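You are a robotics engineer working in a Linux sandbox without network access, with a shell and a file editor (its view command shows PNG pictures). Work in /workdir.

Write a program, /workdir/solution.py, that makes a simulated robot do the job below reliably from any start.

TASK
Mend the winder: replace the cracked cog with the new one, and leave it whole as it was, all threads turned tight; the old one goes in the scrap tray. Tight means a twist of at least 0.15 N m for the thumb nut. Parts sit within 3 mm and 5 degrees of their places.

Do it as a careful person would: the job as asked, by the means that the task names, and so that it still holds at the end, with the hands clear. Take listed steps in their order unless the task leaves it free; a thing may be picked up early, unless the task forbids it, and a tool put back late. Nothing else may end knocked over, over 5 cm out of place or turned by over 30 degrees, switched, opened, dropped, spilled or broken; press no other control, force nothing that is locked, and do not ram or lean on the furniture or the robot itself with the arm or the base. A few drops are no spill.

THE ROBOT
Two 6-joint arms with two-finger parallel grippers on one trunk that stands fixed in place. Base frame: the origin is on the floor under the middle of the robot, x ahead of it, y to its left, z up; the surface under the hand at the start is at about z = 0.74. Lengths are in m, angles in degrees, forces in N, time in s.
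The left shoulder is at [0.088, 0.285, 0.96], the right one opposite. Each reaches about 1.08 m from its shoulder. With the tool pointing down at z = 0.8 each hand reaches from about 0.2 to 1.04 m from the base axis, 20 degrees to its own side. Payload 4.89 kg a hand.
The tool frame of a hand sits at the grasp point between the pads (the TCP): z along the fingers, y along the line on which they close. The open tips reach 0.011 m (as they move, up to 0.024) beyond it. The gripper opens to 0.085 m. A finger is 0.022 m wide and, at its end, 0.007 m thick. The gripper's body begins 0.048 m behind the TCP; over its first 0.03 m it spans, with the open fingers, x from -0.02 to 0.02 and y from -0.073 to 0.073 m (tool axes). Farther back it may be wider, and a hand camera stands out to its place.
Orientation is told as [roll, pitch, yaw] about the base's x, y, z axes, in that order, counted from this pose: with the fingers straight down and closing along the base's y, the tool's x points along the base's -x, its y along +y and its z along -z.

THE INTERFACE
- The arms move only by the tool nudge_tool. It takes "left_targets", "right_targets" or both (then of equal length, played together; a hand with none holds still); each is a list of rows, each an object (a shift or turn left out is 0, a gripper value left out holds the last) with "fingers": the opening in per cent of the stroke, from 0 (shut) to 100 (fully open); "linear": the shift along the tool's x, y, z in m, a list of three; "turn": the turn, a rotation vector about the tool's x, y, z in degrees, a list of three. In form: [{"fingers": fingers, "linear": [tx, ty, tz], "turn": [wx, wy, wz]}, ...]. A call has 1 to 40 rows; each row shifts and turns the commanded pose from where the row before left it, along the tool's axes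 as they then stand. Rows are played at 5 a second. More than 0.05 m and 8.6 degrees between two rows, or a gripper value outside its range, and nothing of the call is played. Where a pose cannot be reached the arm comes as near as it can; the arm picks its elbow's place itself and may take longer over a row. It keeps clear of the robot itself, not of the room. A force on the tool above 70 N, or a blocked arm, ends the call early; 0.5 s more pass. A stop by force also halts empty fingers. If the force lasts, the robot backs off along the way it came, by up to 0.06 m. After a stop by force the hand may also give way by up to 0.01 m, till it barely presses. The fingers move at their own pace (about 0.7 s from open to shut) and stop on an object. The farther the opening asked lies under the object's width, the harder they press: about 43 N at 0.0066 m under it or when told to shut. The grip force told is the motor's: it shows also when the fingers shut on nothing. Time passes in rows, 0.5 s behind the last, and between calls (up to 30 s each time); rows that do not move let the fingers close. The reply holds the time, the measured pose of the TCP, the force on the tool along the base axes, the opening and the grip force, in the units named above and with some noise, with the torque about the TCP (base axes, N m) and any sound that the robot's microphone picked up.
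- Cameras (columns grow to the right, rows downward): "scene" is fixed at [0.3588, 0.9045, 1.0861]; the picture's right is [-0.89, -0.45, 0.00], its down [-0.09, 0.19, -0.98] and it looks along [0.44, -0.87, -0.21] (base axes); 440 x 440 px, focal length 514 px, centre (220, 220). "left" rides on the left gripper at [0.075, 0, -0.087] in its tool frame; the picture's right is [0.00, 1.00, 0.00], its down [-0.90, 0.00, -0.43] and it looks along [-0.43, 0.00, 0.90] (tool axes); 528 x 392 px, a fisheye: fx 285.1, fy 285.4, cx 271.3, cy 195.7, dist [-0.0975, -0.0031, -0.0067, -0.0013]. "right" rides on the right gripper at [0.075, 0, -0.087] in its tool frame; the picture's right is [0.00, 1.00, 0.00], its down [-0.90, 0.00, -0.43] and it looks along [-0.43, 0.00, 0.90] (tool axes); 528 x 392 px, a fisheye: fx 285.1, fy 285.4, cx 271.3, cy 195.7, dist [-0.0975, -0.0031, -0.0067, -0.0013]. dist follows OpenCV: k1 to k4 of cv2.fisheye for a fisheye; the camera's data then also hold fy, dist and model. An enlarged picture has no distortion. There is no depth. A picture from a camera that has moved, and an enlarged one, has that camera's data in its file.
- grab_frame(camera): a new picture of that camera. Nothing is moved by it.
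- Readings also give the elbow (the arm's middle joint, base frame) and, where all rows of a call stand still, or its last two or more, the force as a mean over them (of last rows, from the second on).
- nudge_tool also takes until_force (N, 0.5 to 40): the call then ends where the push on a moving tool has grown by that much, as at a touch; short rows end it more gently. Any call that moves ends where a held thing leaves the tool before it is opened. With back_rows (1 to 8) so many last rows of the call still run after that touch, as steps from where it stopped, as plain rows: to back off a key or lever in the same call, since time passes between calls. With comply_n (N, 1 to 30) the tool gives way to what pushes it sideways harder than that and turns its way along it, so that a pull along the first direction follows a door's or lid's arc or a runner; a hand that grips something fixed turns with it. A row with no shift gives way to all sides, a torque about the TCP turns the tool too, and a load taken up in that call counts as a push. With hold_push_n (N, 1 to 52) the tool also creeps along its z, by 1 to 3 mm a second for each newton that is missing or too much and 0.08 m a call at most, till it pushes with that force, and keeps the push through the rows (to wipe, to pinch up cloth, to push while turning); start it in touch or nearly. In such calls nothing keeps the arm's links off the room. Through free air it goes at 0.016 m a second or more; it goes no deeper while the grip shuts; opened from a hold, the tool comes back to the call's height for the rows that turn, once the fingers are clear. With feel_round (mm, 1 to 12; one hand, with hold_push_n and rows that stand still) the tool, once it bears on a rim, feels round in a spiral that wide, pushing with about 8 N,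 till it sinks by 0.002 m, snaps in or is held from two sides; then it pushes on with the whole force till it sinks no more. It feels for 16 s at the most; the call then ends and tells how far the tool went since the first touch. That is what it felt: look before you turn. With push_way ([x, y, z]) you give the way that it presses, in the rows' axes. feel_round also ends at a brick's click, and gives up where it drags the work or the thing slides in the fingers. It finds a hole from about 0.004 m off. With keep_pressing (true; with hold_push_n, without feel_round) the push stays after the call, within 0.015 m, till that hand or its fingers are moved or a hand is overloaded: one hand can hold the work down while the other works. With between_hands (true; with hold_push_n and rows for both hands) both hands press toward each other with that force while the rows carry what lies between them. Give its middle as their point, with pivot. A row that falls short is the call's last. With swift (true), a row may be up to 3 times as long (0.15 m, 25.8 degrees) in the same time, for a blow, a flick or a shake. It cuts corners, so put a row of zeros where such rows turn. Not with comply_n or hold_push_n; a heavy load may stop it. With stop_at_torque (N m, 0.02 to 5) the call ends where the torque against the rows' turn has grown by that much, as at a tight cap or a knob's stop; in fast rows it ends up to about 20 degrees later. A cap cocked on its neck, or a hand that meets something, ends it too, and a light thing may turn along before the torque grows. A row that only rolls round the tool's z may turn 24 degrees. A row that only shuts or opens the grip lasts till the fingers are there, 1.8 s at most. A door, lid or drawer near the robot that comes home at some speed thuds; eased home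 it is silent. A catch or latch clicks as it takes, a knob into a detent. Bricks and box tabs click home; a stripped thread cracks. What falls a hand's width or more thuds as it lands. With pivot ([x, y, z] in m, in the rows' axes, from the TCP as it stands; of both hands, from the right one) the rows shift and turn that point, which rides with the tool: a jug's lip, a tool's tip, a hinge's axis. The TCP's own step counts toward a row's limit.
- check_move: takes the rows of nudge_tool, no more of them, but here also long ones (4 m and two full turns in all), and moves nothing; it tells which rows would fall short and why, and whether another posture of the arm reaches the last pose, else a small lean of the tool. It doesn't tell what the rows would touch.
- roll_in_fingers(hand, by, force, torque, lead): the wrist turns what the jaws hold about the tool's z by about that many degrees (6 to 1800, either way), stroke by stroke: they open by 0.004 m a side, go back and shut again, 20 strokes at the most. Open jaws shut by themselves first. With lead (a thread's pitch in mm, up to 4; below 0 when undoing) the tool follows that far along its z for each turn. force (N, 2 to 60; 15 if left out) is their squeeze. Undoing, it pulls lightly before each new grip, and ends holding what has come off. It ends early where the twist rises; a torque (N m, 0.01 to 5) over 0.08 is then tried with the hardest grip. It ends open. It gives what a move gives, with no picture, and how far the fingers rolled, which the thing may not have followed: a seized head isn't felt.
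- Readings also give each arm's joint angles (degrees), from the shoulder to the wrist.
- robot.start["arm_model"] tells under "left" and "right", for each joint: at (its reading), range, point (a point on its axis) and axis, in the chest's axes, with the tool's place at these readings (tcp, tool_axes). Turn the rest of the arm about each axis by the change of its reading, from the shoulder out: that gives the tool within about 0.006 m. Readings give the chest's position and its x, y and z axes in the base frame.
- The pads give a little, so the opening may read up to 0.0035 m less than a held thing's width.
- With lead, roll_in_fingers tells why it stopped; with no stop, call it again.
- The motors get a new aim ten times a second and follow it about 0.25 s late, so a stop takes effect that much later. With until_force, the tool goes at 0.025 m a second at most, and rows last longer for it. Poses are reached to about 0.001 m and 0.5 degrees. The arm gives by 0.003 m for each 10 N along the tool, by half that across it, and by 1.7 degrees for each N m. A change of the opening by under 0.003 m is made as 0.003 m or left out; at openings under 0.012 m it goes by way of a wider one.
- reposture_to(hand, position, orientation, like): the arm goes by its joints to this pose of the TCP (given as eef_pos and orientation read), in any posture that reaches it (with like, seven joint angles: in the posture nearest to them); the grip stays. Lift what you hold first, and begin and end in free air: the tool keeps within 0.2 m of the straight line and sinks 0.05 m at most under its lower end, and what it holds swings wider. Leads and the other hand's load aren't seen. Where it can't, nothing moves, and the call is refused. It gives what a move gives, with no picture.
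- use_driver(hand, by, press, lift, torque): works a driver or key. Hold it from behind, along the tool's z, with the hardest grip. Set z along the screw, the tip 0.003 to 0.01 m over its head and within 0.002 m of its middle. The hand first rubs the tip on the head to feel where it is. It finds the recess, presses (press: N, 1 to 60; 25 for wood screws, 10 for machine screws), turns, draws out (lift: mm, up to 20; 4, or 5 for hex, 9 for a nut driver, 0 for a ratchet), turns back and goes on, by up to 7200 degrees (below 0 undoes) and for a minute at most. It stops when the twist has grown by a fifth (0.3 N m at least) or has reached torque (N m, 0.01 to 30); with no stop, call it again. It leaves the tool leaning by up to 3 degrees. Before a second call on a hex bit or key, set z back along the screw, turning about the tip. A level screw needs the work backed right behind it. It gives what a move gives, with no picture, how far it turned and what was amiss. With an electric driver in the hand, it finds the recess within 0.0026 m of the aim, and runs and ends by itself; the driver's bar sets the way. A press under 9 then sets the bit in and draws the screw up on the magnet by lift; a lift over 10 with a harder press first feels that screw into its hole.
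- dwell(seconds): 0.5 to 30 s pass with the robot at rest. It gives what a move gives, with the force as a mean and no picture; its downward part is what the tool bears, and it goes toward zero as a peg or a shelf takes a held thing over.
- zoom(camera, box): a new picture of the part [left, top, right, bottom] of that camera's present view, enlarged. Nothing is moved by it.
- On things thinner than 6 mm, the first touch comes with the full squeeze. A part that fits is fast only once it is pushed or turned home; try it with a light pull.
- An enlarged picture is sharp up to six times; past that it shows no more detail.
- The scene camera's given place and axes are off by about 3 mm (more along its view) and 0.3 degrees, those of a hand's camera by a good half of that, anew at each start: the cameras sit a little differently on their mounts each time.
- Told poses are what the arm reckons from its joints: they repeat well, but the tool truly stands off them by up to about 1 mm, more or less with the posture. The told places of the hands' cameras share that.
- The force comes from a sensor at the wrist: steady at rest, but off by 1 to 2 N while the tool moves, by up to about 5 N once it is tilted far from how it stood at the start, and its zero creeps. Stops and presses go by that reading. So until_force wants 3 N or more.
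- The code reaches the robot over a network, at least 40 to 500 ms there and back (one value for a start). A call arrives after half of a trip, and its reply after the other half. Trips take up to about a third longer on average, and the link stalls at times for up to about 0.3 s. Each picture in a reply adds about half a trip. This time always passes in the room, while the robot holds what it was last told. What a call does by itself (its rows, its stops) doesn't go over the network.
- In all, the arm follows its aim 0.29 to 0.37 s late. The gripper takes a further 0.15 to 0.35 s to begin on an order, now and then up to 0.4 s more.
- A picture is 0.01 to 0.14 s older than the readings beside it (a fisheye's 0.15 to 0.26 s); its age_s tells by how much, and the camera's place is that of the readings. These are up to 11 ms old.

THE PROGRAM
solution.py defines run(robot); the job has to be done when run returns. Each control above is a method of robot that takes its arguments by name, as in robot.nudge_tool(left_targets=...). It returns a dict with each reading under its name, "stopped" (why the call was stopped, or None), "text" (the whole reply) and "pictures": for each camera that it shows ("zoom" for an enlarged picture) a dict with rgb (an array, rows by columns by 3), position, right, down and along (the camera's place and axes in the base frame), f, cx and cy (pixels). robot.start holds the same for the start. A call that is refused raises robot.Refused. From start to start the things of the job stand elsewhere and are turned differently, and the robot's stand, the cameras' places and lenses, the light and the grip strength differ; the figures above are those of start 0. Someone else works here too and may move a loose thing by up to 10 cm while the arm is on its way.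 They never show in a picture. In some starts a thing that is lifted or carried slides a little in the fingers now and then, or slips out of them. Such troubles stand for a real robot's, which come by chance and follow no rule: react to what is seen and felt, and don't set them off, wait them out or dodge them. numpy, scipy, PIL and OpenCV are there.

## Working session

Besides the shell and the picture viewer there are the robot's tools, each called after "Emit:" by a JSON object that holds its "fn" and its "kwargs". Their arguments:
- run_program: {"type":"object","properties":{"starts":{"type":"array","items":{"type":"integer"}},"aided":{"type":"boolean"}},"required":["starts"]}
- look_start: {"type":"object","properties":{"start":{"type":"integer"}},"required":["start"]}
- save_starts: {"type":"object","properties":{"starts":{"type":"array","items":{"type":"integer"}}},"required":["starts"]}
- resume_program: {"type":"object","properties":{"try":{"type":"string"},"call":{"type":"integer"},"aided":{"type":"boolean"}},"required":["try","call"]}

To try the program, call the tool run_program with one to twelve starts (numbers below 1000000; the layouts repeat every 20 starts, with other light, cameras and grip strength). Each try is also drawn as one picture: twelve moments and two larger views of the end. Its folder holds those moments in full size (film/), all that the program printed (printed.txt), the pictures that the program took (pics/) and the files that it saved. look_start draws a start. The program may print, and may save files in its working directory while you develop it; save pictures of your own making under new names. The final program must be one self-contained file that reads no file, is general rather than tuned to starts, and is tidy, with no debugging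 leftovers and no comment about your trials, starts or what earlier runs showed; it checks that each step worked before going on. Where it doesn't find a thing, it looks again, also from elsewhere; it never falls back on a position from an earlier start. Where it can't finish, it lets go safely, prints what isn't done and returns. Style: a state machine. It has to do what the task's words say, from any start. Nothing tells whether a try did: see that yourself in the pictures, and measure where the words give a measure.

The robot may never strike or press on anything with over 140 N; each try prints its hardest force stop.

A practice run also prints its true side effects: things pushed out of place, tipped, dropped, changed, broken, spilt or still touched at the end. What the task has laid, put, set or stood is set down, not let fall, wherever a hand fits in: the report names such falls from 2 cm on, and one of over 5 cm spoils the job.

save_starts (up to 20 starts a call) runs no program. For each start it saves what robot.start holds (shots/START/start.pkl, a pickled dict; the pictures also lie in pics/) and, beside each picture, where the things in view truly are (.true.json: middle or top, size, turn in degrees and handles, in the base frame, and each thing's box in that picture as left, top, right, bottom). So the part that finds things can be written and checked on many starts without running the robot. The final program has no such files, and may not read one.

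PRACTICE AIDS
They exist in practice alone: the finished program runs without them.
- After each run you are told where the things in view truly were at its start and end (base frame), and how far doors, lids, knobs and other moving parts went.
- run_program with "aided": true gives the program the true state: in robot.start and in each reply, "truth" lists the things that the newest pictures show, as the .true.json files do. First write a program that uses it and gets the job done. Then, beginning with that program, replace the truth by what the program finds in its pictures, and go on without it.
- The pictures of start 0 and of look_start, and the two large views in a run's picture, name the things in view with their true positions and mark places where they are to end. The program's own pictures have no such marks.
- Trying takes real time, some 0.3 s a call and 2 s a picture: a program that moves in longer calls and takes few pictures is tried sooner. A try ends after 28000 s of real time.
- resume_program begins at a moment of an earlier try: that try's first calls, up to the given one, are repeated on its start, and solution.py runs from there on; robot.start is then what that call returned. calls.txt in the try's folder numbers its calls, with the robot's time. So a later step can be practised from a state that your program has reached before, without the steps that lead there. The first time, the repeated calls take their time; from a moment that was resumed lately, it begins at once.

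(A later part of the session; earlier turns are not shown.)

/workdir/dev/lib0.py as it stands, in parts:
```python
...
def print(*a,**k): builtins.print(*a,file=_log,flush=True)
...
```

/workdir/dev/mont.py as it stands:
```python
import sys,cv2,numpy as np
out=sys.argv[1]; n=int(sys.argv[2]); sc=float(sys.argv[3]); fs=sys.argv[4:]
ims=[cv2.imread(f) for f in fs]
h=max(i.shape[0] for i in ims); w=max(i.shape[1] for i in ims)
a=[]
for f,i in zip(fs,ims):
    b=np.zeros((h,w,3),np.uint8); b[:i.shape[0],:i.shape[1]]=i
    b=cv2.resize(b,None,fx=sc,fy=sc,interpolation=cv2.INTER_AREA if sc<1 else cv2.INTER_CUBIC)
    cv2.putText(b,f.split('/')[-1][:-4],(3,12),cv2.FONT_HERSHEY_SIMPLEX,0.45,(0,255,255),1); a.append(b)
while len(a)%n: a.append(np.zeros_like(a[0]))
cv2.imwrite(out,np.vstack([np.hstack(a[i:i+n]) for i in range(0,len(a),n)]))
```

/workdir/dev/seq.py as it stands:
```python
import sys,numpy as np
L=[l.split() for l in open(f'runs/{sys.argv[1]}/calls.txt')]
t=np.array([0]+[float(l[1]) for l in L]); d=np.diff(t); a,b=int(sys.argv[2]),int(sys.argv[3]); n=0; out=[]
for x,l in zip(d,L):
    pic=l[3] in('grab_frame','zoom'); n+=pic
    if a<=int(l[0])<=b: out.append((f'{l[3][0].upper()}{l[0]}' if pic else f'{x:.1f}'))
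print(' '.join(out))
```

```bash
cd /workdir && for s in 92 93 94 96 102; do echo "== $s"; python3 dev/seq.py 038_start$s 100 600 | tr ' ' '\n' | grep -E '^[GZ]' | tr '\n' ' '; echo; done; ls runs/038_start92/pics | head -20; cat /tmp/rp.py; sed -n 1240,1330p solution.py
```

```text
== 92
Z112 Z117 G119 Z121 G122 Z161 Z166 G168 Z169 G171 G173 G175 G177 Z178 G180 Z181 G183 Z184 Z186 G187 Z194 Z199 G201 Z203 G204 Z211 Z216 G220 Z221 Z222 Z224 G235 Z236 Z241 G245 Z247 G254 Z255 G263 Z264 G266 Z268 G276 Z277 G285 Z286 G288 Z290 G300 Z301 G370 Z371 G373 Z375 G387 Z388 G450 Z451 G453 Z455 G463 Z464 G471 Z472 G474 Z476 G483 Z484 G502 Z503 G505 G507 G508 Z509 G511 G512 Z513 
== 93
Z116 Z121 G123 Z125 G126 Z164 Z169 G171 Z172 G174 G176 G178 G180 Z181 G183 Z184 G186 Z187 Z189 G190 Z197 Z202 G204 Z206 G207 G220 Z221 Z226 G228 Z230 G240 Z241 G249 Z250 G252 Z254 G264 Z265 G273 Z274 G276 Z278 G285 Z286 G349 Z350 G352 Z354 G365 Z366 G434 Z435 G437 Z439 G449 Z450 G458 Z459 G461 Z463 G473 Z474 G490 Z491 G493 G495 G496 Z497 G499 G500 Z501 
== 94
Z122 Z127 G129 Z131 G132 Z171 Z176 G178 Z179 G181 G183 G185 G187 Z188 G190 Z191 G193 Z194 Z196 G197 Z204 Z209 G211 Z213 G214 Z224 Z229 G233 Z234 Z236 G246 Z247 Z252 G256 Z258 G265 Z266 G276 Z277 G279 Z281 G288 Z289 G296 Z297 G299 Z300 Z302 G312 Z313 G382 Z383 G385 Z387 G394 Z395 G454 Z455 G457 Z459 G469 Z470 G477 Z478 G480 Z482 G489 Z490 G505 Z506 G508 G510 G511 Z512 G514 G515 Z516 
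== 96
Z120 Z125 G127 Z129 G130 Z172 Z177 G179 Z181 G182 Z193 Z198 G200 Z202 G203 G211 Z212 Z217 G219 Z220 Z221 Z223 G230 Z231 G240 Z241 G243 Z244 Z246 G256 Z257 G265 Z266 G268 Z269 G271 G273 G275 G277 Z278 G280 Z281 G283 Z284 Z286 G297 Z298 G366 Z367 G369 Z371 G382 Z383 G441 Z442 G444 Z446 G456 Z457 G467 Z468 G470 Z472 G482 Z483 G498 Z499 G501 G503 G504 Z505 G507 G508 Z509 
== 102
Z116 Z121 G123 Z125 G126 Z164 Z169 G171 Z172 G174 G176 G178 G180 Z181 G183 Z184 G186 Z187 Z189 G190 Z197 Z202 G204 Z206 G207 G215 Z216 Z221 G223 Z225 G235 Z236 G243 Z244 G246 Z248 G256 Z257 G266 Z267 G269 Z271 G279 Z280 G346 Z347 G349 Z351 G362 Z363 G429 Z430 G432 Z434 G447 Z448 G458 Z459 G461 Z463 G472 Z473 G485 Z486 G488 G490 G491 Z492 G494 G495 Z496 
000_left.json
000_left.png
000_right.json
000_right.png
000_scene.json
000_scene.png
006_left.json
006_left.png
009_left.json
009_left.png
011_left.json
011_left.png
014_left.json
014_left.png
017_left.json
017_left.png
018_zoom.json
018_zoom.png
020_left.json
020_left.png
"""replay the survey of a final run from its saved pictures"""
import sys; sys.path.insert(0,'/tmp')
from h3 import *
def views_of(run):
    fs=sorted(f for f in glob.glob(f'runs/{run}/pics/*.png') if '000_' not in f); return fs
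CAM=np.eye(4); CAM[:3]=np.array([[0,1,0],[-.9026,0,-.4305],[-.4305,0,.9026],[.075,0,-.087]]).T
def mk(f,M=np.eye(4),tool=None):
    p=load(f); v=View(p,M); v.tag=os.path.basename(f)
    if tool is None: tool=v.told@inverse(CAM)
    v.gripper=Body('g',gripper_shape(.085,False),tool); return v
def survey(run):
    fs=views_of(run); b=Bench(); V=[mk(f) for f in fs[:4]]
    for bodies in (b.winder,[b.leaflet],[b.tray]): print(bodies[0].name,b.find(bodies,V),ptxt(bodies[0].T))
    b.map_table(V); pairs=[]
    for k in (5,7,9):
        w=mk(fs[k]); pairs.append([w,mk(fs[k+1],tool=w.gripper.T)])
    print('mount share',fit_mount(pairs,b.winder),ptxt(b.base.T)); M=inverse(pairs[0][0].told)@pairs[0][0].T
    print('mount',M[:3,3]*1e3,turn_between(np.eye(4),M))
    return b,V,M,fs
def triple(fs,k,M):
    W=[mk(fs[k+2*i],M) for i in range(3)]; return W,[mk(fs[k+2*i+1],M,W[i].gripper.T) for i in range(3)]
                sunk = TABLE_Z - apply(T, part.shape.points)[:, 2].min()
                poses.append(shifted(T, max(sunk, min(terrain.depth(apply(T, part.shape.points)), 0)) * UP))
        return poses + [self.seat(part)] * int(norm(apply(self.seat(part), part.shape.middle) - spot) < 0.03)

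    def identify(self, part, spot, wide, close):
        """Find how a part lies near a spot, from pictures taken from several sides; tells whether they show it."""
        scene, before, template, rough, tries = self.others(part), part.T, self.template([part], wide), [], []
        reach = min(part.shape.radius / MM / 5, 7)
        for T in self.guesses(part, spot, template):
            part.T = T
            sweep(close, [part], scene, (3 + reach) * MM)
            share = fit(close, [part], scene, 3 * [reach] + 3 * [15], reaches=np.geomspace(reach, 1.5, int(reach) + 2))
            rough.append((share + 0.3 * template.rate(part.T[None])[0], part.T))
        for _, T in sorted(rough, key=lambda entry: -entry[0])[:4]:
            for turn in LOOKALIKES.get(part.shape.period, [(0, 0, 0)]):
                part.T = T @ turned(np.eye(4), turn, part.shape.middle)
                fit(close, [part], scene, [2, 2, 2, 5, 5, 5], reaches=(3, 2, 1.6, 1.2, 0.9, 0.7, 0.5))
                merit, share = evidence(close, part, scene)
                if merit > 80 and share > SHOWN_CLOSE and template.rate(part.T[None])[0] > 0.25:
                    tries.append((merit, part.T))
        if not self.adopt([part], tries, before):
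            return False
        off = inverse(self.seat(part)) @ part.T
        part.seated = norm(off[:2, 3]) < 3 * MM and off[2, 3] < part.kind.rise * MM and tilt_of(off) < 4
        if part.seated:
            part.T = self.seat(part) @ upright(off[2, 3] * (off[2, 3] > 1.5 * MM) * UP, yaw_of(off))
        elif tilt_of(part.T) < 4 and part.position[2] < TABLE_Z + 2.5 * MM:
            part.T = upright((*part.position[:2], TABLE_Z), yaw_of(part.T))
        return True

    def map_table(self, views):
        """Find the places that show neither bare table nor a known thing."""
        cells = np.dstack(np.mgrid[:Terrain.SIZE[0], :Terrain.SIZE[1]]) * Terrain.CELL + Terrain.CORNER
        places, votes = np.dstack([cells, np.full(Terrain.SIZE, TABLE_Z)]), 0
        for view in views:
            _, saturation, value, usable = view.colours()
            vote = np.where((saturation < 0.33) & (value > 0.3), 1, -1) * (usable & ~view.silhouette(self.scene))
            votes = votes + sample(vote.astype(np.float32), view.project(places))
        marked = cv2.morphologyEx((votes < 0).astype(np.uint8), cv2.MORPH_OPEN, np.ones((9, 9)))
        self.inland = cv2.distanceTransform((1 - marked) * (self.inland > 0), cv2.DIST_L2, 5) * Terrain.CELL

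    def missing(self, view, arm):
        """The things within a wide picture that neither it nor a close look shows in their places."""
        missing = []
        for bodies in [self.winder] + [[body] for body in self.others(*self.winder, self.leaflet)]:
            if view.sees(bodies[0].middle[None], self.others(*bodies), border=40)[0]:
                before = bodies[0].T
                share = fit([view], bodies, self.scene, [2, 2, 0, 0, 0, 1], reaches=(3, 2, 1.5))
                carry(bodies, before)
                if share < SHOWN_WIDE + 0.1 and not self.measure(bodies, [arm.close_up(bodies[0])]):
                    missing.append(bodies)
        return missing

    def measure(self, bodies, views, span=5 * MM):
        """Refine the place of bodies from close pictures; tells whether these show them."""
        before, period, yaws = bodies[0].T, bodies[0].shape.period, [0]
        if len(bodies) == 1 and period and tilt_of(before) < 20:
            yaws = np.arange(-7.5, 7, 2.5) if period == 15 else [-3, 0, 3]
        sweep(views, bodies, self.scene, span, yaws)
        share = fit(views, bodies, self.scene, [2, 2, 0, 0, 0, 3 * (period > 0 or tilt_of(before) > 20)])
        seen = share > (SHOWN_WIDE if bodies[0] is self.tray else SHOWN_CLOSE)
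        if not seen:
            carry(bodies, before)
        return seen

    def measure_grip(self, arm, grasp, views):
        """Find how the held part sits in the fingers, where it may have slid; tells whether the pictures show it."""
        part, axes, tries = arm.held, arm.tool[:3, :3], []
        believed, spin = part.T, 3 * bool(part.shape.period)
        pinched = apply(believed, grasp.point)
        for swing, drop in ((0, 0), (-5, 1), (5, 1), (-11, 1.5), (11, 1.5), (0, 3), (0, 7)):
            part.T = shifted(turned(believed, swing * axes[:, 1], pinched), -drop * MM * UP)
            freedom = [2, 0.5, 0.1 if swing else 2, 0.4, 4, spin] if drop else [1.5, 0.5, 0.1, 0.3, 0.4, spin]
            sweep(views, [part], self.scene, 3 * MM)
            share = fit(views, [part], self.scene, freedom, axes)
            aside = abs((apply(part.T, grasp.point) - pinched) @ axes[:, 0]) / MM
            tries.append((share - 0.1 * bool(drop) - 0.03 * aside, share, part.T))
            if tries[0][1] > 0.9:
                break
        _, share, T = max(tries, key=lambda entry: entry[0])
        part.T = T if share > SHOWN_CLOSE else believed
        arm.in_hand = inverse(arm.tool) @ part.T
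        return share > SHOWN_CLOSE

    # ------------------------------------------------------------ choosing grasps and places

    def obstacles(self, part):
        return np.vstack([body.points for body in self.others(part)])

    def grasp(self, arm, part, upright_only=False):
        """The best way in which this arm can take the part, or None."""
```

```bash
cd /workdir && cat > /tmp/pick.py <<'E'
import sys,glob
run=sys.argv[1]; want=[int(a) for a in sys.argv[2:]]
L=[l.split() for l in open(f'runs/{run}/calls.txt')]
calls=[int(l[0]) for l in L if l[3] in('grab_frame','zoom')]
fs=sorted(f for f in glob.glob(f'runs/{run}/pics/*.png') if '/000_' not in f)
assert len(fs)==len(calls),(len(fs),len(calls))
d=dict(zip(calls,fs)); print(' '.join(d[w] for w in want))
E
python3 dev/mont.py /tmp/m1.png 4 0.75 $(python3 /tmp/pick.py 038_start92 53 168 169 178) $(python3 /tmp/pick.py 038_start93 171 172 181 184) $(python3 /tmp/pick.py 038_start96 268 269 278 281)
```

```text
(no output)
```

View /tmp/m1.png

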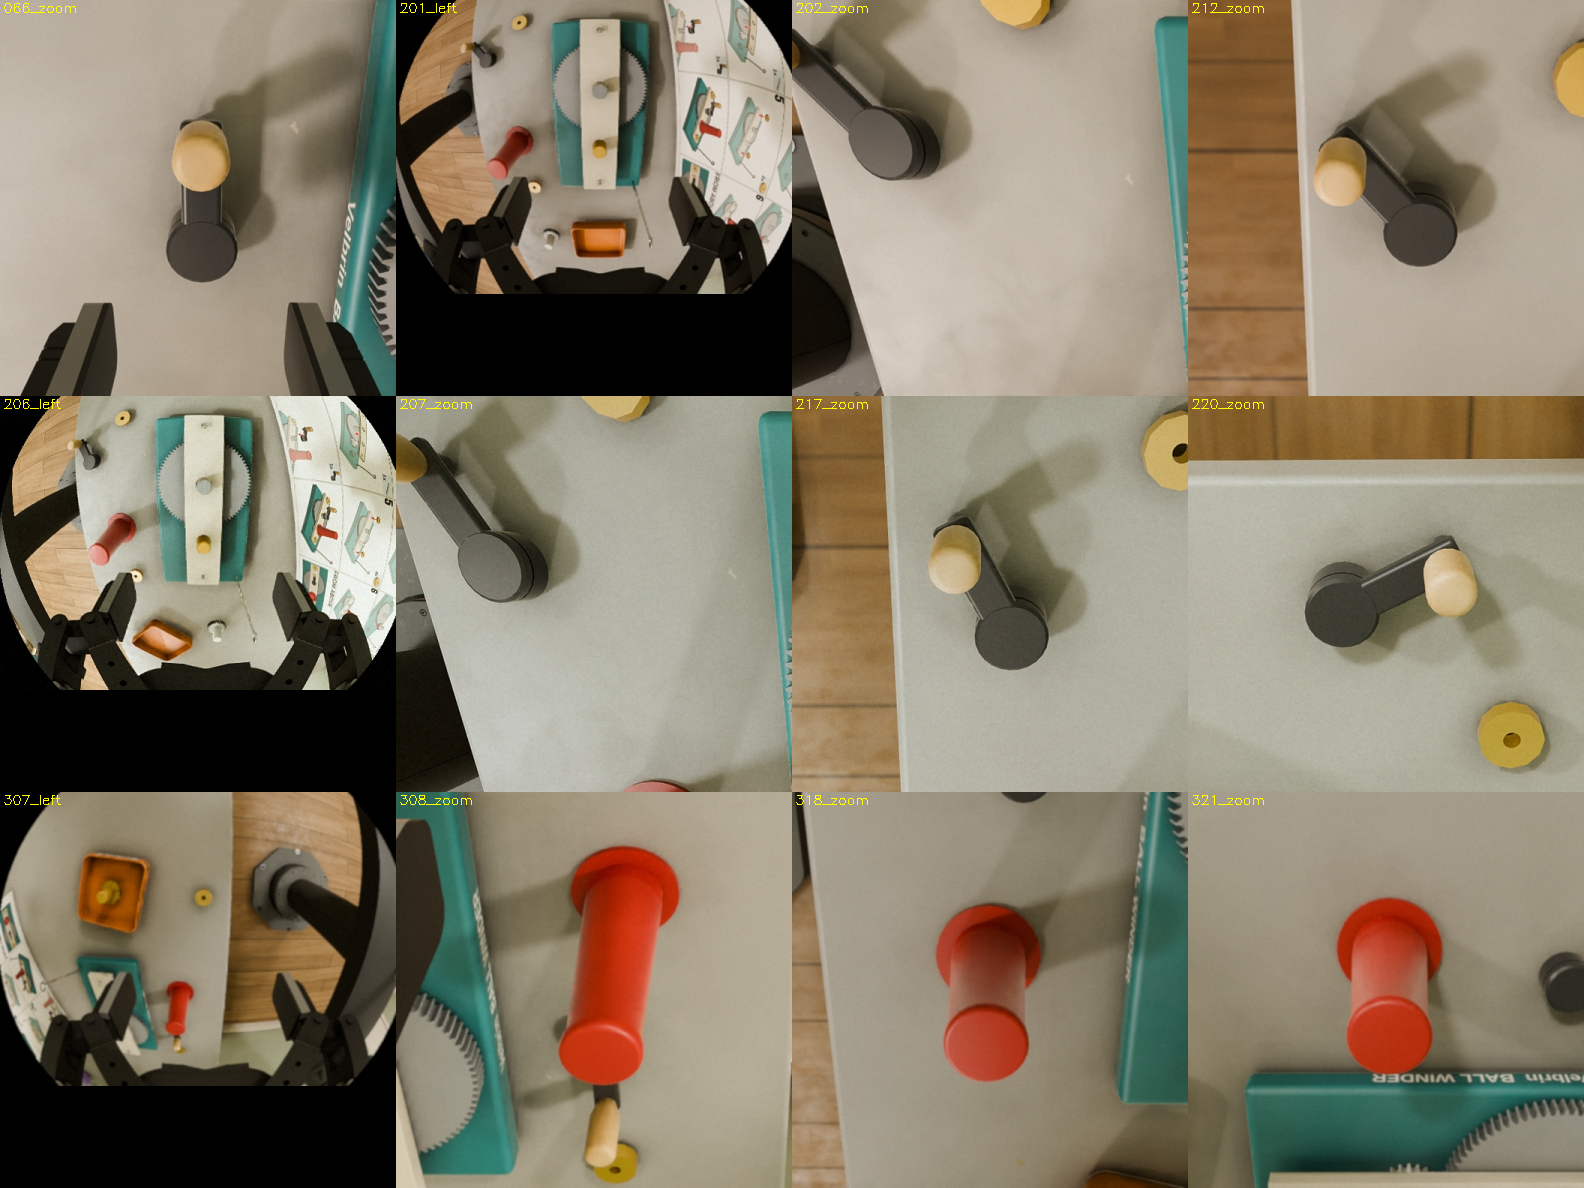

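```bash
cd /workdir && python3 dev/mont.py /tmp/m2.png 4 0.75 $(python3 /tmp/pick.py 038_start92 55 72 119 122 168) $(python3 /tmp/pick.py 038_start93 123 126 171) $(python3 /tmp/pick.py 038_start94 129 178) $(python3 /tmp/pick.py 038_start102 123 171); ls runs/038_start92/film; for s in 92 93 94 102; do echo $s; python3 dev/seq.py 038_start$s 110 185; done
```

```text
00_0s.png
01_54s.png
02_108s.png
03_154s.png
04_216s.png
05_302s.png
06_374s.png
07_531s.png
08_730s.png
09_952s.png
10_1059s.png
11_1189s.png
92
1.4 4.3 Z112 1.9 2.4 1.5 1.9 Z117 6.6 G119 3.8 Z121 G122 2.2 1.7 1.6 1.6 1.7 2.2 2.6 3.7 3.1 3.4 3.1 3.4 3.4 3.3 3.2 3.5 3.2 3.4 3.1 3.4 3.4 3.5 3.2 3.5 3.1 3.5 3.3 1.6 1.3 3.5 3.4 1.7 1.2 3.5 3.1 1.6 1.5 4.1 Z161 1.9 2.5 1.4 1.9 Z166 6.8 G168 Z169 3.1 G171 4.1 G173 4.2 G175 14.7 G177 Z178 4.2 G180 Z181 4.2 G183 Z184 28.2
93
1.2 3.1 3.1 1.6 1.5 4.3 Z116 2.0 2.6 1.4 1.9 Z121 6.7 G123 3.8 Z125 G126 2.3 1.6 1.7 1.6 2.1 2.7 3.1 3.1 3.1 3.0 3.1 3.3 3.0 3.1 2.9 3.2 3.1 3.2 3.1 3.0 3.2 3.1 3.2 3.1 3.1 3.3 1.7 1.2 3.1 3.3 1.6 1.3 3.1 3.2 1.7 1.5 4.2 Z164 1.9 2.6 1.4 1.9 Z169 6.7 G171 Z172 3.1 G174 4.3 G176 4.3 G178 16.2 G180 Z181 4.2 G183 Z184 4.2
94
3.3 2.0 1.4 3.6 3.1 1.8 1.4 3.2 3.4 1.7 1.6 4.4 Z122 2.2 2.5 1.5 2.0 Z127 6.9 G129 4.0 Z131 G132 2.4 1.8 1.8 2.5 2.8 3.1 3.5 3.1 3.2 3.2 3.3 3.2 3.2 3.6 3.2 3.2 3.1 3.2 3.1 3.2 3.4 3.1 3.4 2.0 1.1 3.2 3.2 1.8 1.2 3.2 3.3 2.0 1.1 3.3 3.5 1.8 1.5 4.4 Z171 2.1 2.5 1.6 1.9 Z176 7.0 G178 Z179 3.2 G181 4.4 G183 4.4 G185
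102
1.1 3.3 3.3 1.5 1.3 4.2 Z116 1.6 2.3 1.3 1.7 Z121 6.4 G123 3.5 Z125 G126 2.0 1.5 1.4 1.5 2.1 2.5 2.9 2.9 2.9 3.1 2.8 2.9 2.9 2.9 2.8 2.9 3.4 3.0 3.1 3.1 3.0 3.1 3.0 2.9 3.0 3.1 1.5 0.9 2.9 2.9 1.4 0.9 2.9 2.9 1.7 1.3 4.5 Z164 1.7 2.3 1.3 1.7 Z169 6.5 G171 Z172 2.8 G174 4.0 G176 4.0 G178 16.1 G180 Z181 4.0 G183 Z184 4.0
```

View /tmp/m2.png

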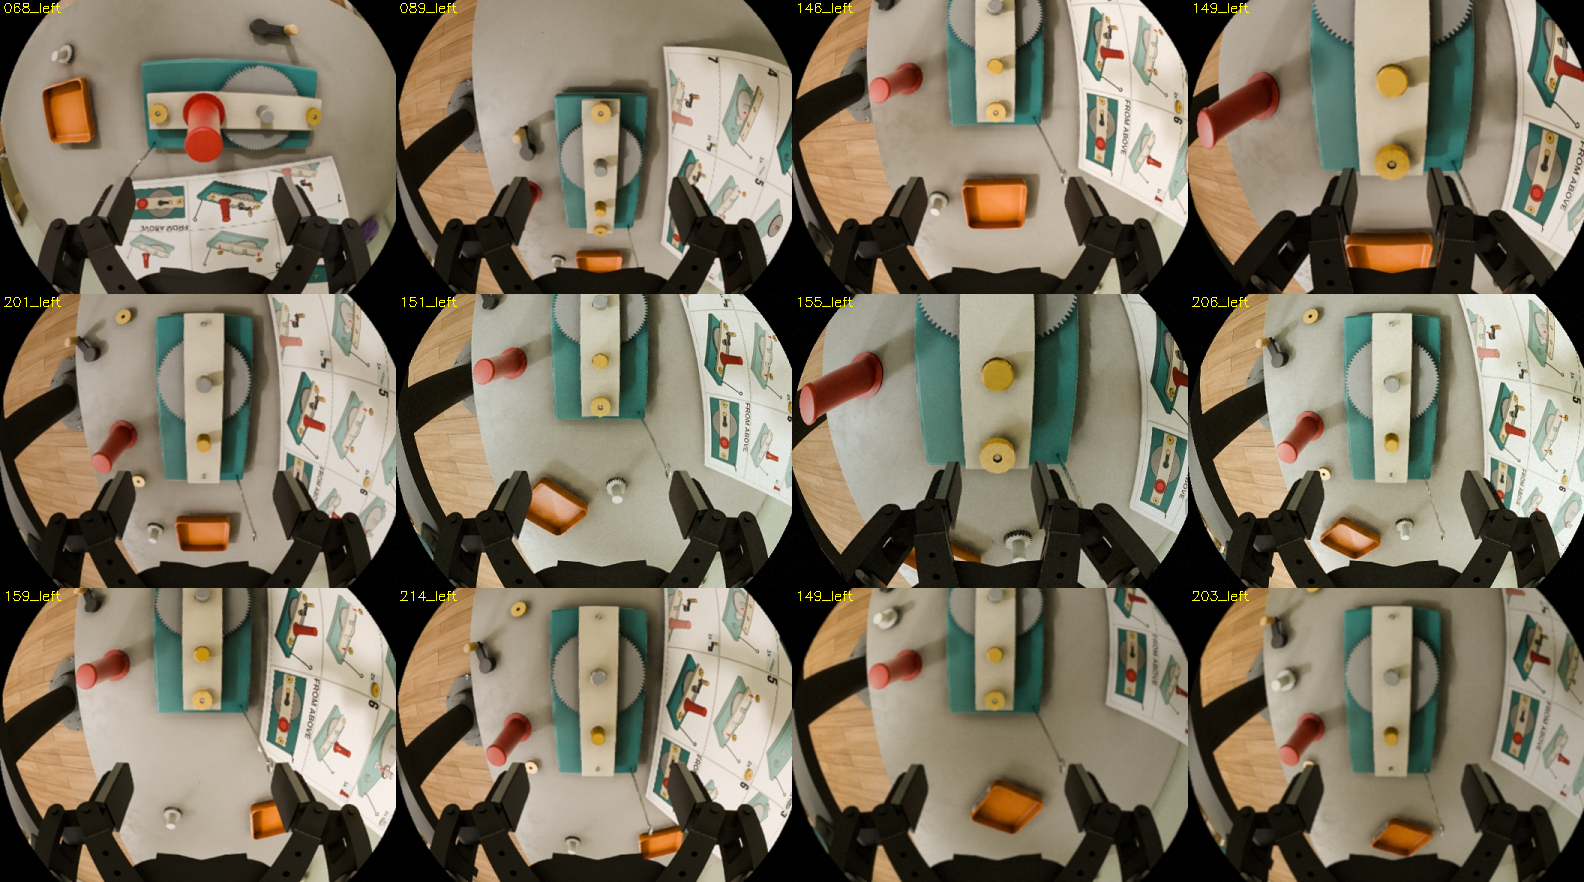

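```bash
cd /workdir && python3 dev/mont.py /tmp/m3.png 4 0.75 $(python3 /tmp/pick.py 038_start92 75 112 117) runs/038_start92/film/04_216s.png $(python3 /tmp/pick.py 038_start93 116 121) $(python3 /tmp/pick.py 038_start94 122 127)  $(python3 /tmp/pick.py 038_start102 116 121) runs/038_start92/film/05_302s.png runs/038_start92/film/03_154s.png; sed -n 1330,1425p solution.py
```

```text
        """The best way in which this arm can take the part, or None."""
        around, out_of_reach = self.obstacles(part), set()
        for grasp in grasps(part, -90 if part.seated and part.kind is NUTS else part.kind.yaw):
            tool, way = part.T @ grasp.T, (grasp.pinch, *grasp.T[:3, :3].round(2).flat)
            if (way not in out_of_reach and (grasp.upright or not upright_only) and not lift_for(tool, grasp)
                    and has_room(grasp.T, grasp, part.shape.points, True) and has_room(tool, grasp, around)
                    and any(quarters(tilt_of(T)) <= grasp.quarters for _, T in stances(part, grasp, tool))):
                if arm.lands(tool, self.others(part)):
                    return grasp
                out_of_reach.add(way)
        return None

    def can_stand(self, arm, grasp, T):
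        """Whether the arm can let go of the held part at this pose, or a few mm above it."""
        tool = T @ inverse(arm.in_hand)
        tool = shifted(tool, lift_for(tool, grasp) * UP)
        return has_room(tool, grasp, self.obstacles(arm.held)) and arm.lands(tool, self.scene)

    def tray_place(self, arm, grasp, leans):
        """The held part's pose in the tray and the turn by which the arm has to tip it to get there; or None."""
        part, floor = arm.held, apply(self.tray.T, (4 * MM - TABLE_Z) * UP)
        axis = unit(np.cross(self.tray.position - arm.shoulder, UP))
        for lean, (_, T) in product(leans, stances(part, grasp, arm.tool)):
            if self.can_stand(arm, grasp, part.tipped(shifted(T, floor), lean * axis)):
                return shifted(T, floor), lean * axis
        return None

    def can_take(self, arm, part, T):
        """Whether the arm could take the part from this pose upright, or so as to turn it a quarter nearer to that."""
        before, part.T = part.T, T
        grasp = self.grasp(arm, part, tilt_of(T) < 1)
        part.T = before
        return grasp is not None and (grasp.upright or grasp.quarters < quarters(tilt_of(T)))

    def way_out(self, part):
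        """The level direction in which the part can best be slid away from the things round it."""
        ways = circle(4, 0)[:, 3:]
        gaps = [np.min([body.distance(part.points + step * way) for body in self.others(part)], axis=0)
                for way in ways for step in (0.008, 0.016, 0.03)]
        merits = np.minimum(gaps, 0.02).mean(1) + 3 * np.minimum(np.min(gaps, 1), 0)
        return ways[merits.reshape(len(ways), -1).sum(1).argmax()]

    def free_place(self, arm, grasp, wish, taker):
        """A pose on the bare table near `wish` for the held part, best where the arm `taker` can get it; or None."""
        part, ways, makeshift = arm.held, stances(arm.held, grasp, arm.tool), None
        terrain = Terrain(self.others(part), 0.036)
        grid = product(np.arange(-0.18, 0.07, 0.015), np.arange(-0.45, 0.45, 0.015), [-TABLE_Z])
        spots = apply(self.base.T, np.array(list(grid)))
        costs = norm((spots - wish)[:, :2]) + 3 * np.maximum(0.1 - self.inland[Terrain.cells(spots)], 0)
        costs, spoilt = costs[:, None] + [cost for cost, _ in ways], np.zeros(len(ways))
        for spot, way in zip(*np.unravel_index(np.argsort(costs, axis=None), costs.shape)):
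            if spoilt[way] > 60:
                continue
            T = shifted(ways[way][1], spots[spot])
            footprint = apply(T, part.shape.points[::5]) * [1, 1, 0] + TABLE_Z * UP
            if terrain.depth(footprint) < MM and self.inland[Terrain.cells(footprint)].min() > 0.03:
                spoilt[way] += 1
                if taker.reaches(hand_down(T[:3, 3] + 0.13 * UP), []) and self.can_stand(arm, grasp, T):
                    if self.can_take(taker, part, T):
                        return T
                    spoilt[way] += 6
                    makeshift = T if makeshift is None else makeshift
        return makeshift


# ---------------------------------------------------------------- the job

STEPS = [("take off", "crank"), ("take off", "core"), ("take off", "left nut"), ("take off", "right nut"),
         ("take off", "cover"), ("scrap", "old cog"), ("fit", "new cog"), ("fit", "cover"),
         ("fit", "right nut"), ("fit", "left nut"), ("fit", "core"), ("fit", "crank")]
SCAN = [((0.62, 0.2), 0), ((0.62, -0.05), 0), ((0.76, -0.05), 0), ((0.76, 0.25), 0),
        ((0.55, -0.2), 0), ((0.55, 0.45), 0), ((0.65, -0.1), -60), ((0.7, 0.3), 60)]  # places and yaws to look from
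WINDER_VIEWS = [  # the same over the winder, with the y and size of what is enlarged
    ((-0.03, -0.18), 0, -0.03, 0.12), ((0, -0.04), -90, 0.03, 0.07), ((0.02, 0), 0, 0, 0.125),
    ((0, 0.11), 90, 0.06, 0.07), ((-0.03, 0.18), 0, 0.03, 0.12)]
SCAN_Z, MOST_TRIES = 1.05, 50
PITCH = 1 * MM  # of the nuts' thread
TIGHT, TIGHT_ENOUGH = 0.24, 0.19  # N m: the twist for the nuts, and the least where a weak grip slips round them
NUT_PINCH = NUTS.pinches[0]
NUT_OPENING = (NUT_PINCH.width + 12) * MM
CRANK_HUB = 18.5 * MM  # its height


class Job:
    """The state machine.  Each state is a method that returns the next one."""

    def __init__(self, robot):
        self.left, self.right = Arm(robot, "left"), Arm(robot, "right")
        self.arm = self.right
        self.bench = Bench()
        self.steps = list(STEPS)
        self.task = self.part = self.grasp = None
        self.secured = False  # the step's part has been pushed or turned home
        self.tries = self.inspections = 0

    def run(self):
```

View /tmp/m3.png

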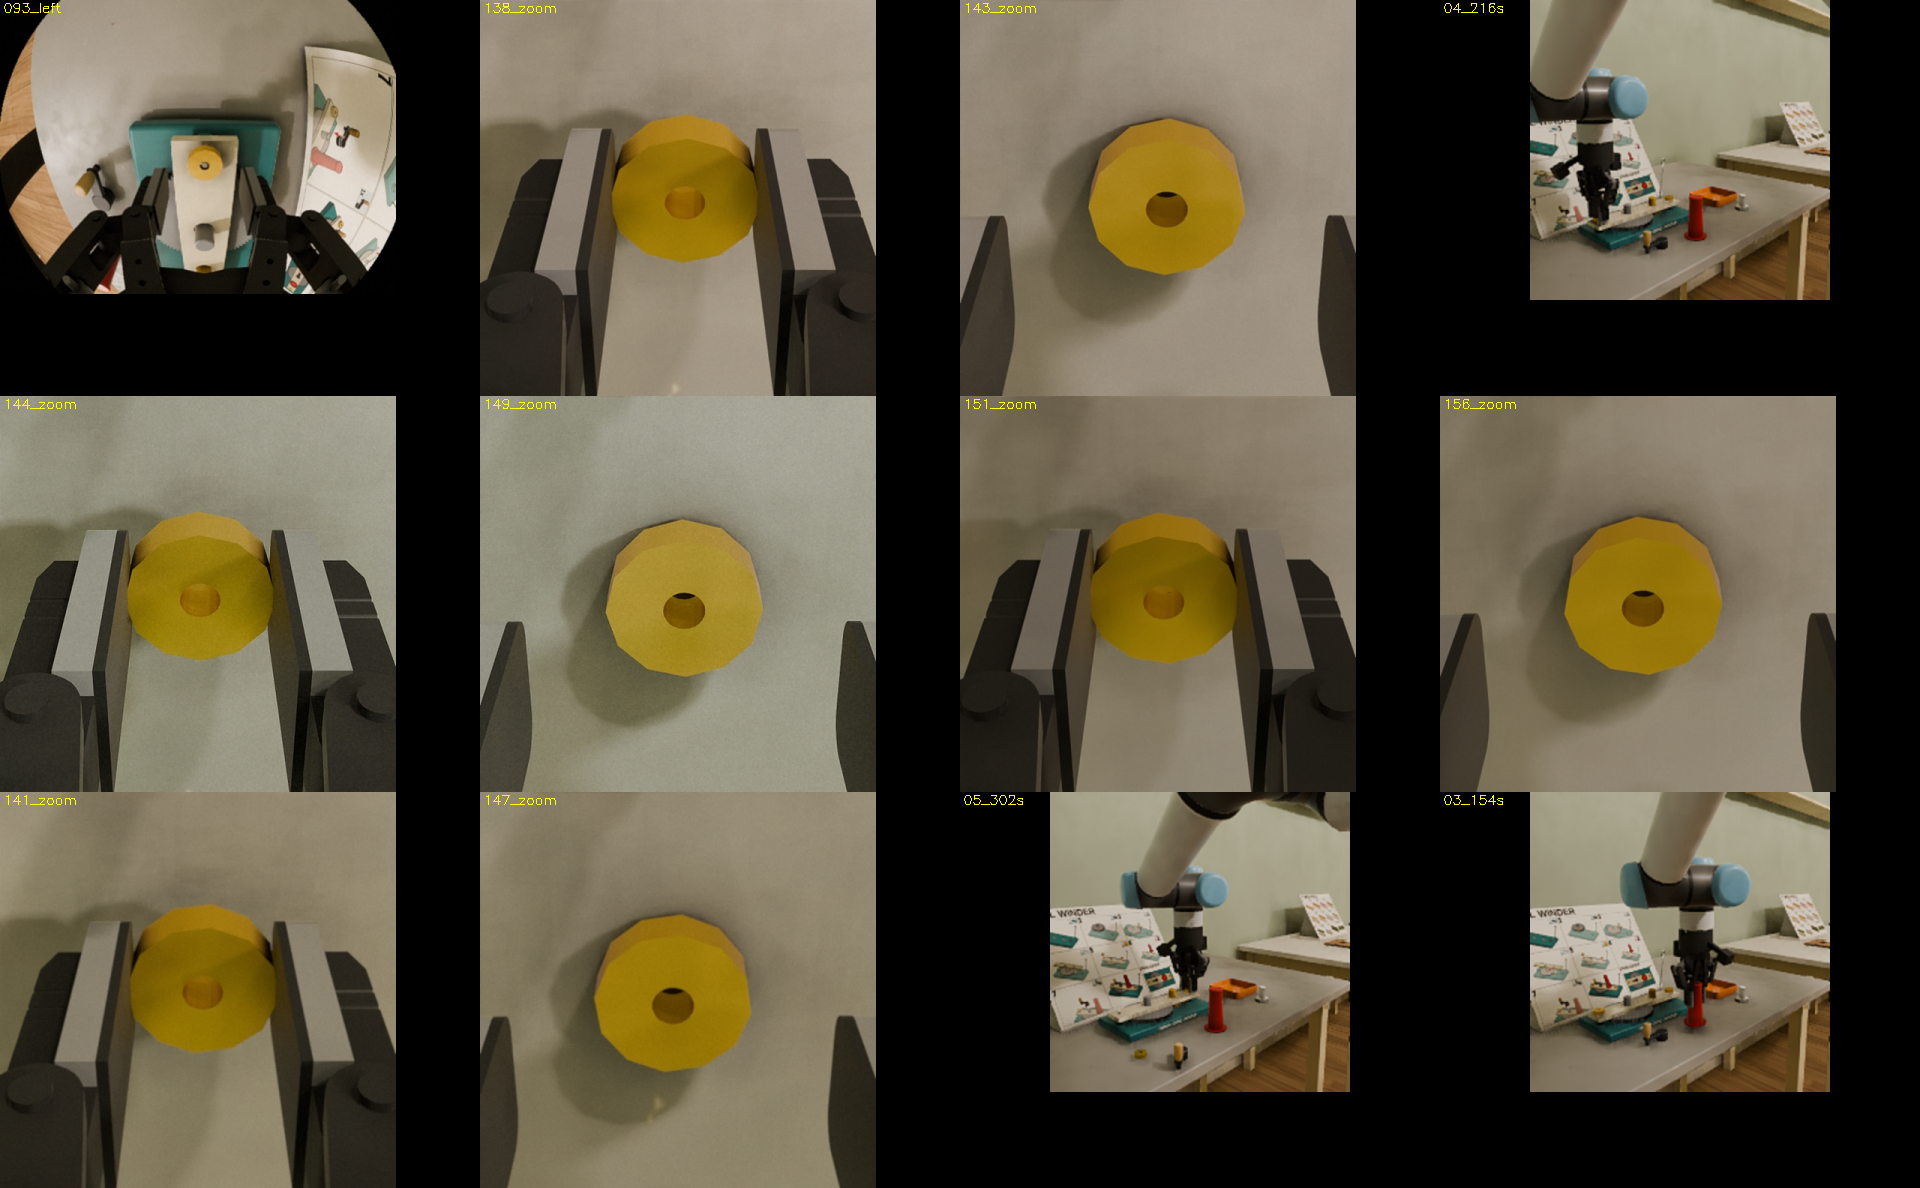

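```bash
cd /workdir && grep -n "def travel" -A48 solution.py && grep -n "def clearance" -A22 solution.py && grep -n "def has_room" -A14 solution.py && grep -n "class Terrain" -A32 solution.py && grep -n "def gripper_shape" -A30 solution.py; cat runs/038_start92/pics/138_zoom.json | head -c 700; echo; cat runs/038_start92/pics/066_zoom.json | head -c 700
```

```text
1022:    def travel(self, goal, scene, opening=None, land=True):
1023-        """Go over the scene to the goal, or without `land` only as far down as is safe for anything."""
1024-        self.move(self.route(goal, scene) + land * [goal], 0.02 if self.held else 0.045, opening)
1025-
1026-    def reaches(self, goal, scene):
1027-        """Whether the arm can put the tool there with its links clear of the scene."""
1028-        links = self.chain.links(goal)
1029-        return links is not None and links[:, 2].min() > TABLE_Z + 0.08 and all(
1030-            body.distance(links).min() > 0.07 for body in scene if body is not self.held)
1031-
1032-    def lands(self, goal, scene):
1033-        """Whether the arm can also come down there from above."""
1034-        return self.reaches(goal, scene) and self.reaches(shifted(goal, 0.08 * UP), scene)
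1035-
1036-    def nearest(self, goal, scene):
1037-        """The goal, drawn back towards the shoulder as far as is needed to get there."""
1038-        way = unit((self.shoulder - goal[:3, 3]) * [1, 1, 0])
1039-        goals = (shifted(goal, back * way) for back in np.arange(0, 0.4, 0.03))
1040-        return next((T for T in goals if self.lands(T, scene)), goal)
1041-
1042-
1043-# ---------------------------------------------------------------- what stands on the table
1044-
1045-SHOWN_WIDE, SHOWN_CLOSE = 0.3, 0.45  # share of a thing's edges that pictures must show for it to count as seen
1046-STEEPEST = 56  # degrees by which the tool may lean
1047-LOOKALIKES = {0: [(0, 0, 0), (180, 0, 0)], 15: [(0, 0, 0), (0, 0, 5), (0, 0, -5)]}  # turns to try, by a shape's period
1048-SLANTS = [0, 180] + [sign * slant for slant in (25, 40, 47, 55, 75, 90, 110, 130, 140, 155) for sign in (1, -1)]
1049-
1050-
1051-def quarters(slant):
1052-    """How many quarter turns from upright a part stays that the tool holds at this slant to its axis."""
1053-    return int((abs(slant) + 90 - STEEPEST) // 90)
1054-
1055-
1056-@dataclass
1057-class Grasp:
1058-    pinch: Pinch
1059-    T: np.ndarray  # the tool in the part's frame
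1060-    upright: bool  # the tool points along the part's z, so that the part can be fitted this way
1061-    play: float  # mm by which the open fingers are wider than the part
1062-
1063-    @property
1064-    def quarters(self):
1065-        return quarters(180 - tilt_of(self.T))
1066-
1067-    @property
1068-    def width(self):
1069-        return self.pinch.width * MM
1070-
1113:def clearance(tool, opening, points):
1114-    """The least distance, up to 5 mm, from the gripper at this pose to the points."""
1115-    shape, points = gripper_shape(round(opening, 3)), apply(inverse(tool), points)
1116-    near = ((shape.low - 5 * MM < points) & (points < shape.high + 5 * MM)).all(1)
1117-    return shape.distance(points[near]).min(initial=5 * MM)
1118-
1119-
1120-def has_room(tool, grasp, points, squeezed=False):
1121-    """Whether the fingers at this pose can shut, open and draw back clear of the points, or squeezing them."""
1122-    return (all(clearance(tool @ pose(-back * UP), grasp.opening, points) > MM for back in (0, 0.015, 0.04))
1123-            and clearance(tool, grasp.width, points) > (-2 * MM if squeezed else MM))
1124-
1125-
1126-def lift_for(tool, grasp):
1127-    """How far the tool has to rise for the gripper to clear the table."""
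1128-    points = np.vstack([gripper_shape(round(opening, 3)).points for opening in (grasp.width, grasp.opening)])
1129-    return max(TABLE_Z + 0.8 * MM - tool[2, 3] - (points @ tool[2, :3]).min(), 0)
1130-
1131-
1132-def stances(part, grasp, tool):
1133-    """Poses in which the part that this tool holds can be put on the table, upright ones first, each with a cost."""
1134-    found, yaw_now, hand = [], lean_and_yaw(tool)[2], inverse(part.T) @ tool
1135-    for spin, tilt in [(0, 0)] + part.kind.rests:
1120:def has_room(tool, grasp, points, squeezed=False):
1121-    """Whether the fingers at this pose can shut, open and draw back clear of the points, or squeezing them."""
1122-    return (all(clearance(tool @ pose(-back * UP), grasp.opening, points) > MM for back in (0, 0.015, 0.04))
1123-            and clearance(tool, grasp.width, points) > (-2 * MM if squeezed else MM))
1124-
1125-
1126-def lift_for(tool, grasp):
1127-    """How far the tool has to rise for the gripper to clear the table."""
1128-    points = np.vstack([gripper_shape(round(opening, 3)).points for opening in (grasp.width, grasp.opening)])
1129-    return max(TABLE_Z + 0.8 * MM - tool[2, 3] - (points @ tool[2, :3]).min(), 0)
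1130-
1131-
1132-def stances(part, grasp, tool):
1133-    """Poses in which the part that this tool holds can be put on the table, upright ones first, each with a cost."""
1134-    found, yaw_now, hand = [], lean_and_yaw(tool)[2], inverse(part.T) @ tool
267:class Terrain:
268-    """A map of the greatest height near each place on the table."""
269-
270-    CELL, CORNER, SIZE = 3 * MM, np.array([0.15, -0.8]), (420, 600)
271-
272-    def __init__(self, bodies, margin):
273-        heights = np.full(self.SIZE, TABLE_Z, np.float32)
274-        for body in bodies:
275-            points = body.points
276-            np.maximum.at(heights, self.cells(points), points[:, 2])
277-        heights = cv2.morphologyEx(heights, cv2.MORPH_CLOSE, np.ones((5, 5)))
278-        width = 2 * round(margin / self.CELL) + 1
279-        self.heights = cv2.dilate(heights, cv2.getStructuringElement(cv2.MORPH_ELLIPSE, (width, width)))
280-
281-    @classmethod
282-    def cells(cls, points):
283-        index = np.clip(np.round((points[..., :2] - cls.CORNER) / cls.CELL), 0, np.array(cls.SIZE) - 1).astype(int)
284-        return index[..., 0], index[..., 1]
285-
286-    def depth(self, points):
287-        """How far the lowest of these points lies under the terrain."""
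288-        return (self.heights[self.cells(points)] - points[..., 2]).max(-1)
289-
290-
291-# ---------------------------------------------------------------- the things of the job
292-
293-STUD_Y, COG_Y, GEAR_Y = 106.5, -48.4, 30.0
294-
295-
296-def chamfered(radius, z0, z1, chamfer, y=0.0, colour=None):
297-    return [Cone(radius, radius, z0, z1 - chamfer, y=y, colour=colour),
298-            Cone(radius, radius - chamfer, z1 - chamfer, z1, y=y, shows="t", colour=colour)]
299-
349:def gripper_shape(opening, camera=True):
350-    """The gripper with its wrist and camera, in the tool frame."""
351-    gap, tip = opening / 2 / MM, finger_tip(opening) / MM
352-    solids = [Box((-21, 21), (-40, 40), (-78, -48)), Cone(42, 42, -200, -70), Cone(60, 60, -300, -200),
353-              Box((-64, -38), (-18, 18), (-128, -78))] + camera * [Box((58, 98), (-18, 18), (-125, -84))]
354-    for s in (-1, 1):
355-        solids += [Box((-11, 11), (s * gap, s * (gap + 8)), (tip - 38, tip)),
356-                   Box((-8, 8), (s * gap, s * (gap + 14)), (tip - 38, tip - 6)),
357-                   Box((-19, 19), (s * (gap - 1), s * (gap + 30)), (tip - 60, tip - 40)),
358-                   Box((-19, 19), (s * (gap / 2 + 2), s * (gap / 3 + 59)), (-95, tip - 60))]
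359-    return Shape(solids, step=10 * MM)
360-
361-
362-@dataclass(eq=False)
363-class Pinch:
364-    """A place (mm) where the fingers can close on a part, with their tips up to `depth` beyond it."""
365-    point: tuple
366-    width: float
367-    depth: float
368-    closing: str = "round"  # the part's axis, x or z, along which they close; or any way across a round part
369-
370-
371-@dataclass(eq=False)
372-class Kind:
373-    """How a kind of part is handled."""
374-    shape: Shape
375-    pinches: list  # the first is the one by which the part is fitted
376-    yaw: float  # of the tool at the winder
377-    rise: float  # mm above its seat at which the part comes free
378-    peek: float  # mm by which it is held aside so that the camera sees its seat
379-    rests: list  # pairs of turns about z and then x that lay it down in a way other than upright
{"position": [0.6308, 0.1714, 0.867], "right": [-1.0, 0.0033, 0.0031], "down": [0.0043, 0.9026, 0.4305], "along": [-0.0013, 0.4305, -0.9026], "f": 1016.4, "cx": 269.1, "cy": 78.4, "age_s": 0.169}
{"position": [0.6306, 0.215, 0.9154], "right": [1.0, -0.0025, -0.0038], "down": [-0.0006, -0.9033, 0.4289], "along": [-0.0046, -0.4289, -0.9033], "f": 643.2, "cx": 264.7, "cy": 338.2, "age_s": 0.157}
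```

```bash
cd /workdir && cat > /tmp/probe_truth.py <<'E'
def run(robot):
    s = robot.start
    print({k: s[k] for k in ("t", "left_eef_pos", "left_orientation", "left_grip_width") if k in s})
    for cam in ("scene", "left"):
        r = robot.grab_frame(camera=cam)
        for e in r.get("truth", []):
            print(cam, e)
E
cp /tmp/probe_truth.py solution.py
```

```text
(no output)
```

Emit:
{"fn": "resume_program", "kwargs": {"try": "038_start92", "call": 110, "aided": true}}

```text
start 92: the program ran to its end; ended at 268 s after 2 calls; force stops 0; side effects: yw nut0 is still touched; picture: runs/039_start92/film.png
truly, at the start (base frame, m): large gear middle [0.75, 0.14, 0.785], turned -90.0 degrees; cog middle [0.641, -0.177, 0.761], turned -18.0 degrees; gear cover middle [0.75, 0.11, 0.78], turned -90.0 degrees; yarn core middle [0.75, 0.062, 0.841], turned -90.0 degrees; thumb nut middle [0.75, 0.217, 0.79], turned -90.0 degrees; thumb nut middle [0.75, 0.004, 0.79], turned -90.0 degrees; crank middle [0.75, 0.157, 0.819], turned -90.0 degrees; cracked cog middle [0.75, 0.062, 0.785], turned -90.0 degrees; scrap top [0.747, -0.18, 0.744], turned 1.0 degrees; scrap tray middle [0.747, -0.18, 0.752], turned 1.0 degrees; winder base middle [0.753, 0.093, 0.811], turned -90.0 degrees
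truly, at the end (base frame, m): large gear middle [0.75, 0.14, 0.785], turned -90.0 degrees; cog middle [0.641, -0.177, 0.761], turned -18.0 degrees; gear cover middle [0.75, 0.11, 0.78], turned -90.0 degrees; yarn core middle [0.614, 0.05, 0.787], turned -90.0 degrees; thumb nut middle [0.751, 0.218, 0.805], turned 88.0 degrees; thumb nut middle [0.75, 0.004, 0.79], turned -90.0 degrees; crank middle [0.63, 0.158, 0.764], turned -90.0 degrees; cracked cog middle [0.75, 0.062, 0.785], turned -90.0 degrees; scrap top [0.747, -0.18, 0.744], turned 1.0 degrees; winder base middle [0.753, 0.093, 0.811], turned -90.0 degrees; leaflet middle [0.963, 0.113, 0.873], turned -82.0 degrees; scrap tray middle [0.747, -0.18, 0.752], turned 1.0 degrees
_z': [0.785, 0.794]}
scene {'name': 'crank', 'centre': [0.63, 0.158, 0.764], 'size': [0.061, 0.026, 0.048], 'yaw': -90.0, 'tilt': 0, 'foot_top_z': [0.74, 0.788]}
scene {'name': 'cracked cog', 'centre': [0.75, 0.062, 0.785], 'size': [0.035, 0.035, 0.042], 'yaw': -90.0, 'tilt': 0, 'foot_top_z': [0.764, 0.806]}
scene {'name': 'scrap', 'top': [0.747, -0.18, 0.744], 'size': [0.104, 0.104], 'yaw': 1.0}
scene {'name': 'winder base', 'centre': [0.753, 0.093, 0.811], 'size': [0.284, 0.138, 0.142], 'yaw': -90.0, 'tilt': 0, 'foot_top_z': [0.74, 0.882]}
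scene {'name': 'leaflet', 'centre': [0.963, 0.113, 0.873], 'size': [0.42, 0.193, 0.265], 'yaw': -82.0, 'tilt': 0, 'foot_top_z': [0.74, 1.005]}
scene {'name': 'scrap tray', 'centre': [0.747, -0.18, 0.752], 'size': [0.11, 0.11, 0.025], 'yaw': 1.0, 'tilt': 0, 'foot_top_z': [0.74, 0.765]}
left {'name': 'large gear', 'centre': [0.75, 0.14, 0.785], 'size': [0.119, 0.119, 0.042], 'yaw': -90.0, 'tilt': 0, 'foot_top_z': [0.764, 0.806]}
left {'name': 'cog', 'centre': [0.641, -0.177, 0.761], 'size': [0.035, 0.035, 0.042], 'yaw': -18.0, 'tilt': 0, 'foot_top_z': [0.74, 0.782]}
left {'name': 'gear cover', 'centre': [0.75, 0.11, 0.78], 'size': [0.243, 0.048, 0.009], 'yaw': -90.0, 'tilt': 0, 'foot_top_z': [0.776, 0.785]}
left {'name': 'yarn core', 'centre': [0.614, 0.05, 0.787], 'size': [0.052, 0.052, 0.095], 'yaw': -90.0, 'tilt': 0, 'foot_top_z': [0.74, 0.835]}
left {'name': 'thumb nut', 'centre': [0.751, 0.218, 0.805], 'size': [0.025, 0.025, 0.01], 'yaw': 88.0, 'tilt': 1, 'foot_top_z': [0.801, 0.81]}
left {'name': 'thumb nut', 'centre': [0.75, 0.004, 0.79], 'size': [0.025, 0.025, 0.01], 'yaw': -90.0, 'tilt': 0, 'foot_top_z': [0.785, 0.794]}
left {'name': 'crank', 'centre': [0.63, 0.158, 0.764], 'size': [0.061, 0.026, 0.048], 'yaw': -90.0, 'tilt': 0, 'foot_top_z': [0.74, 0.788]}
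left {'name': 'cracked cog', 'centre': [0.75, 0.062, 0.785], 'size': [0.035, 0.035, 0.042], 'yaw': -90.0, 'tilt': 0, 'foot_top_z': [0.764, 0.806]}
left {'name': 'scrap', 'top': [0.747, -0.18, 0.744], 'size': [0.104, 0.104], 'yaw': 1.0}
left {'name': 'winder base', 'centre': [0.753, 0.093, 0.811], 'size': [0.284, 0.138, 0.142], 'yaw': -90.0, 'tilt': 0, 'foot_top_z': [0.74, 0.882]}
left {'name': 'leaflet', 'centre': [0.963, 0.113, 0.873], 'size': [0.42, 0.193, 0.265], 'yaw': -82.0, 'tilt': 0, 'foot_top_z': [0.74, 1.005]}
left {'name': 'scrap tray', 'centre': [0.747, -0.18, 0.752], 'size': [0.11, 0.11, 0.025], 'yaw': 1.0, 'tilt': 0, 'foot_top_z': [0.74, 0.765]}
```

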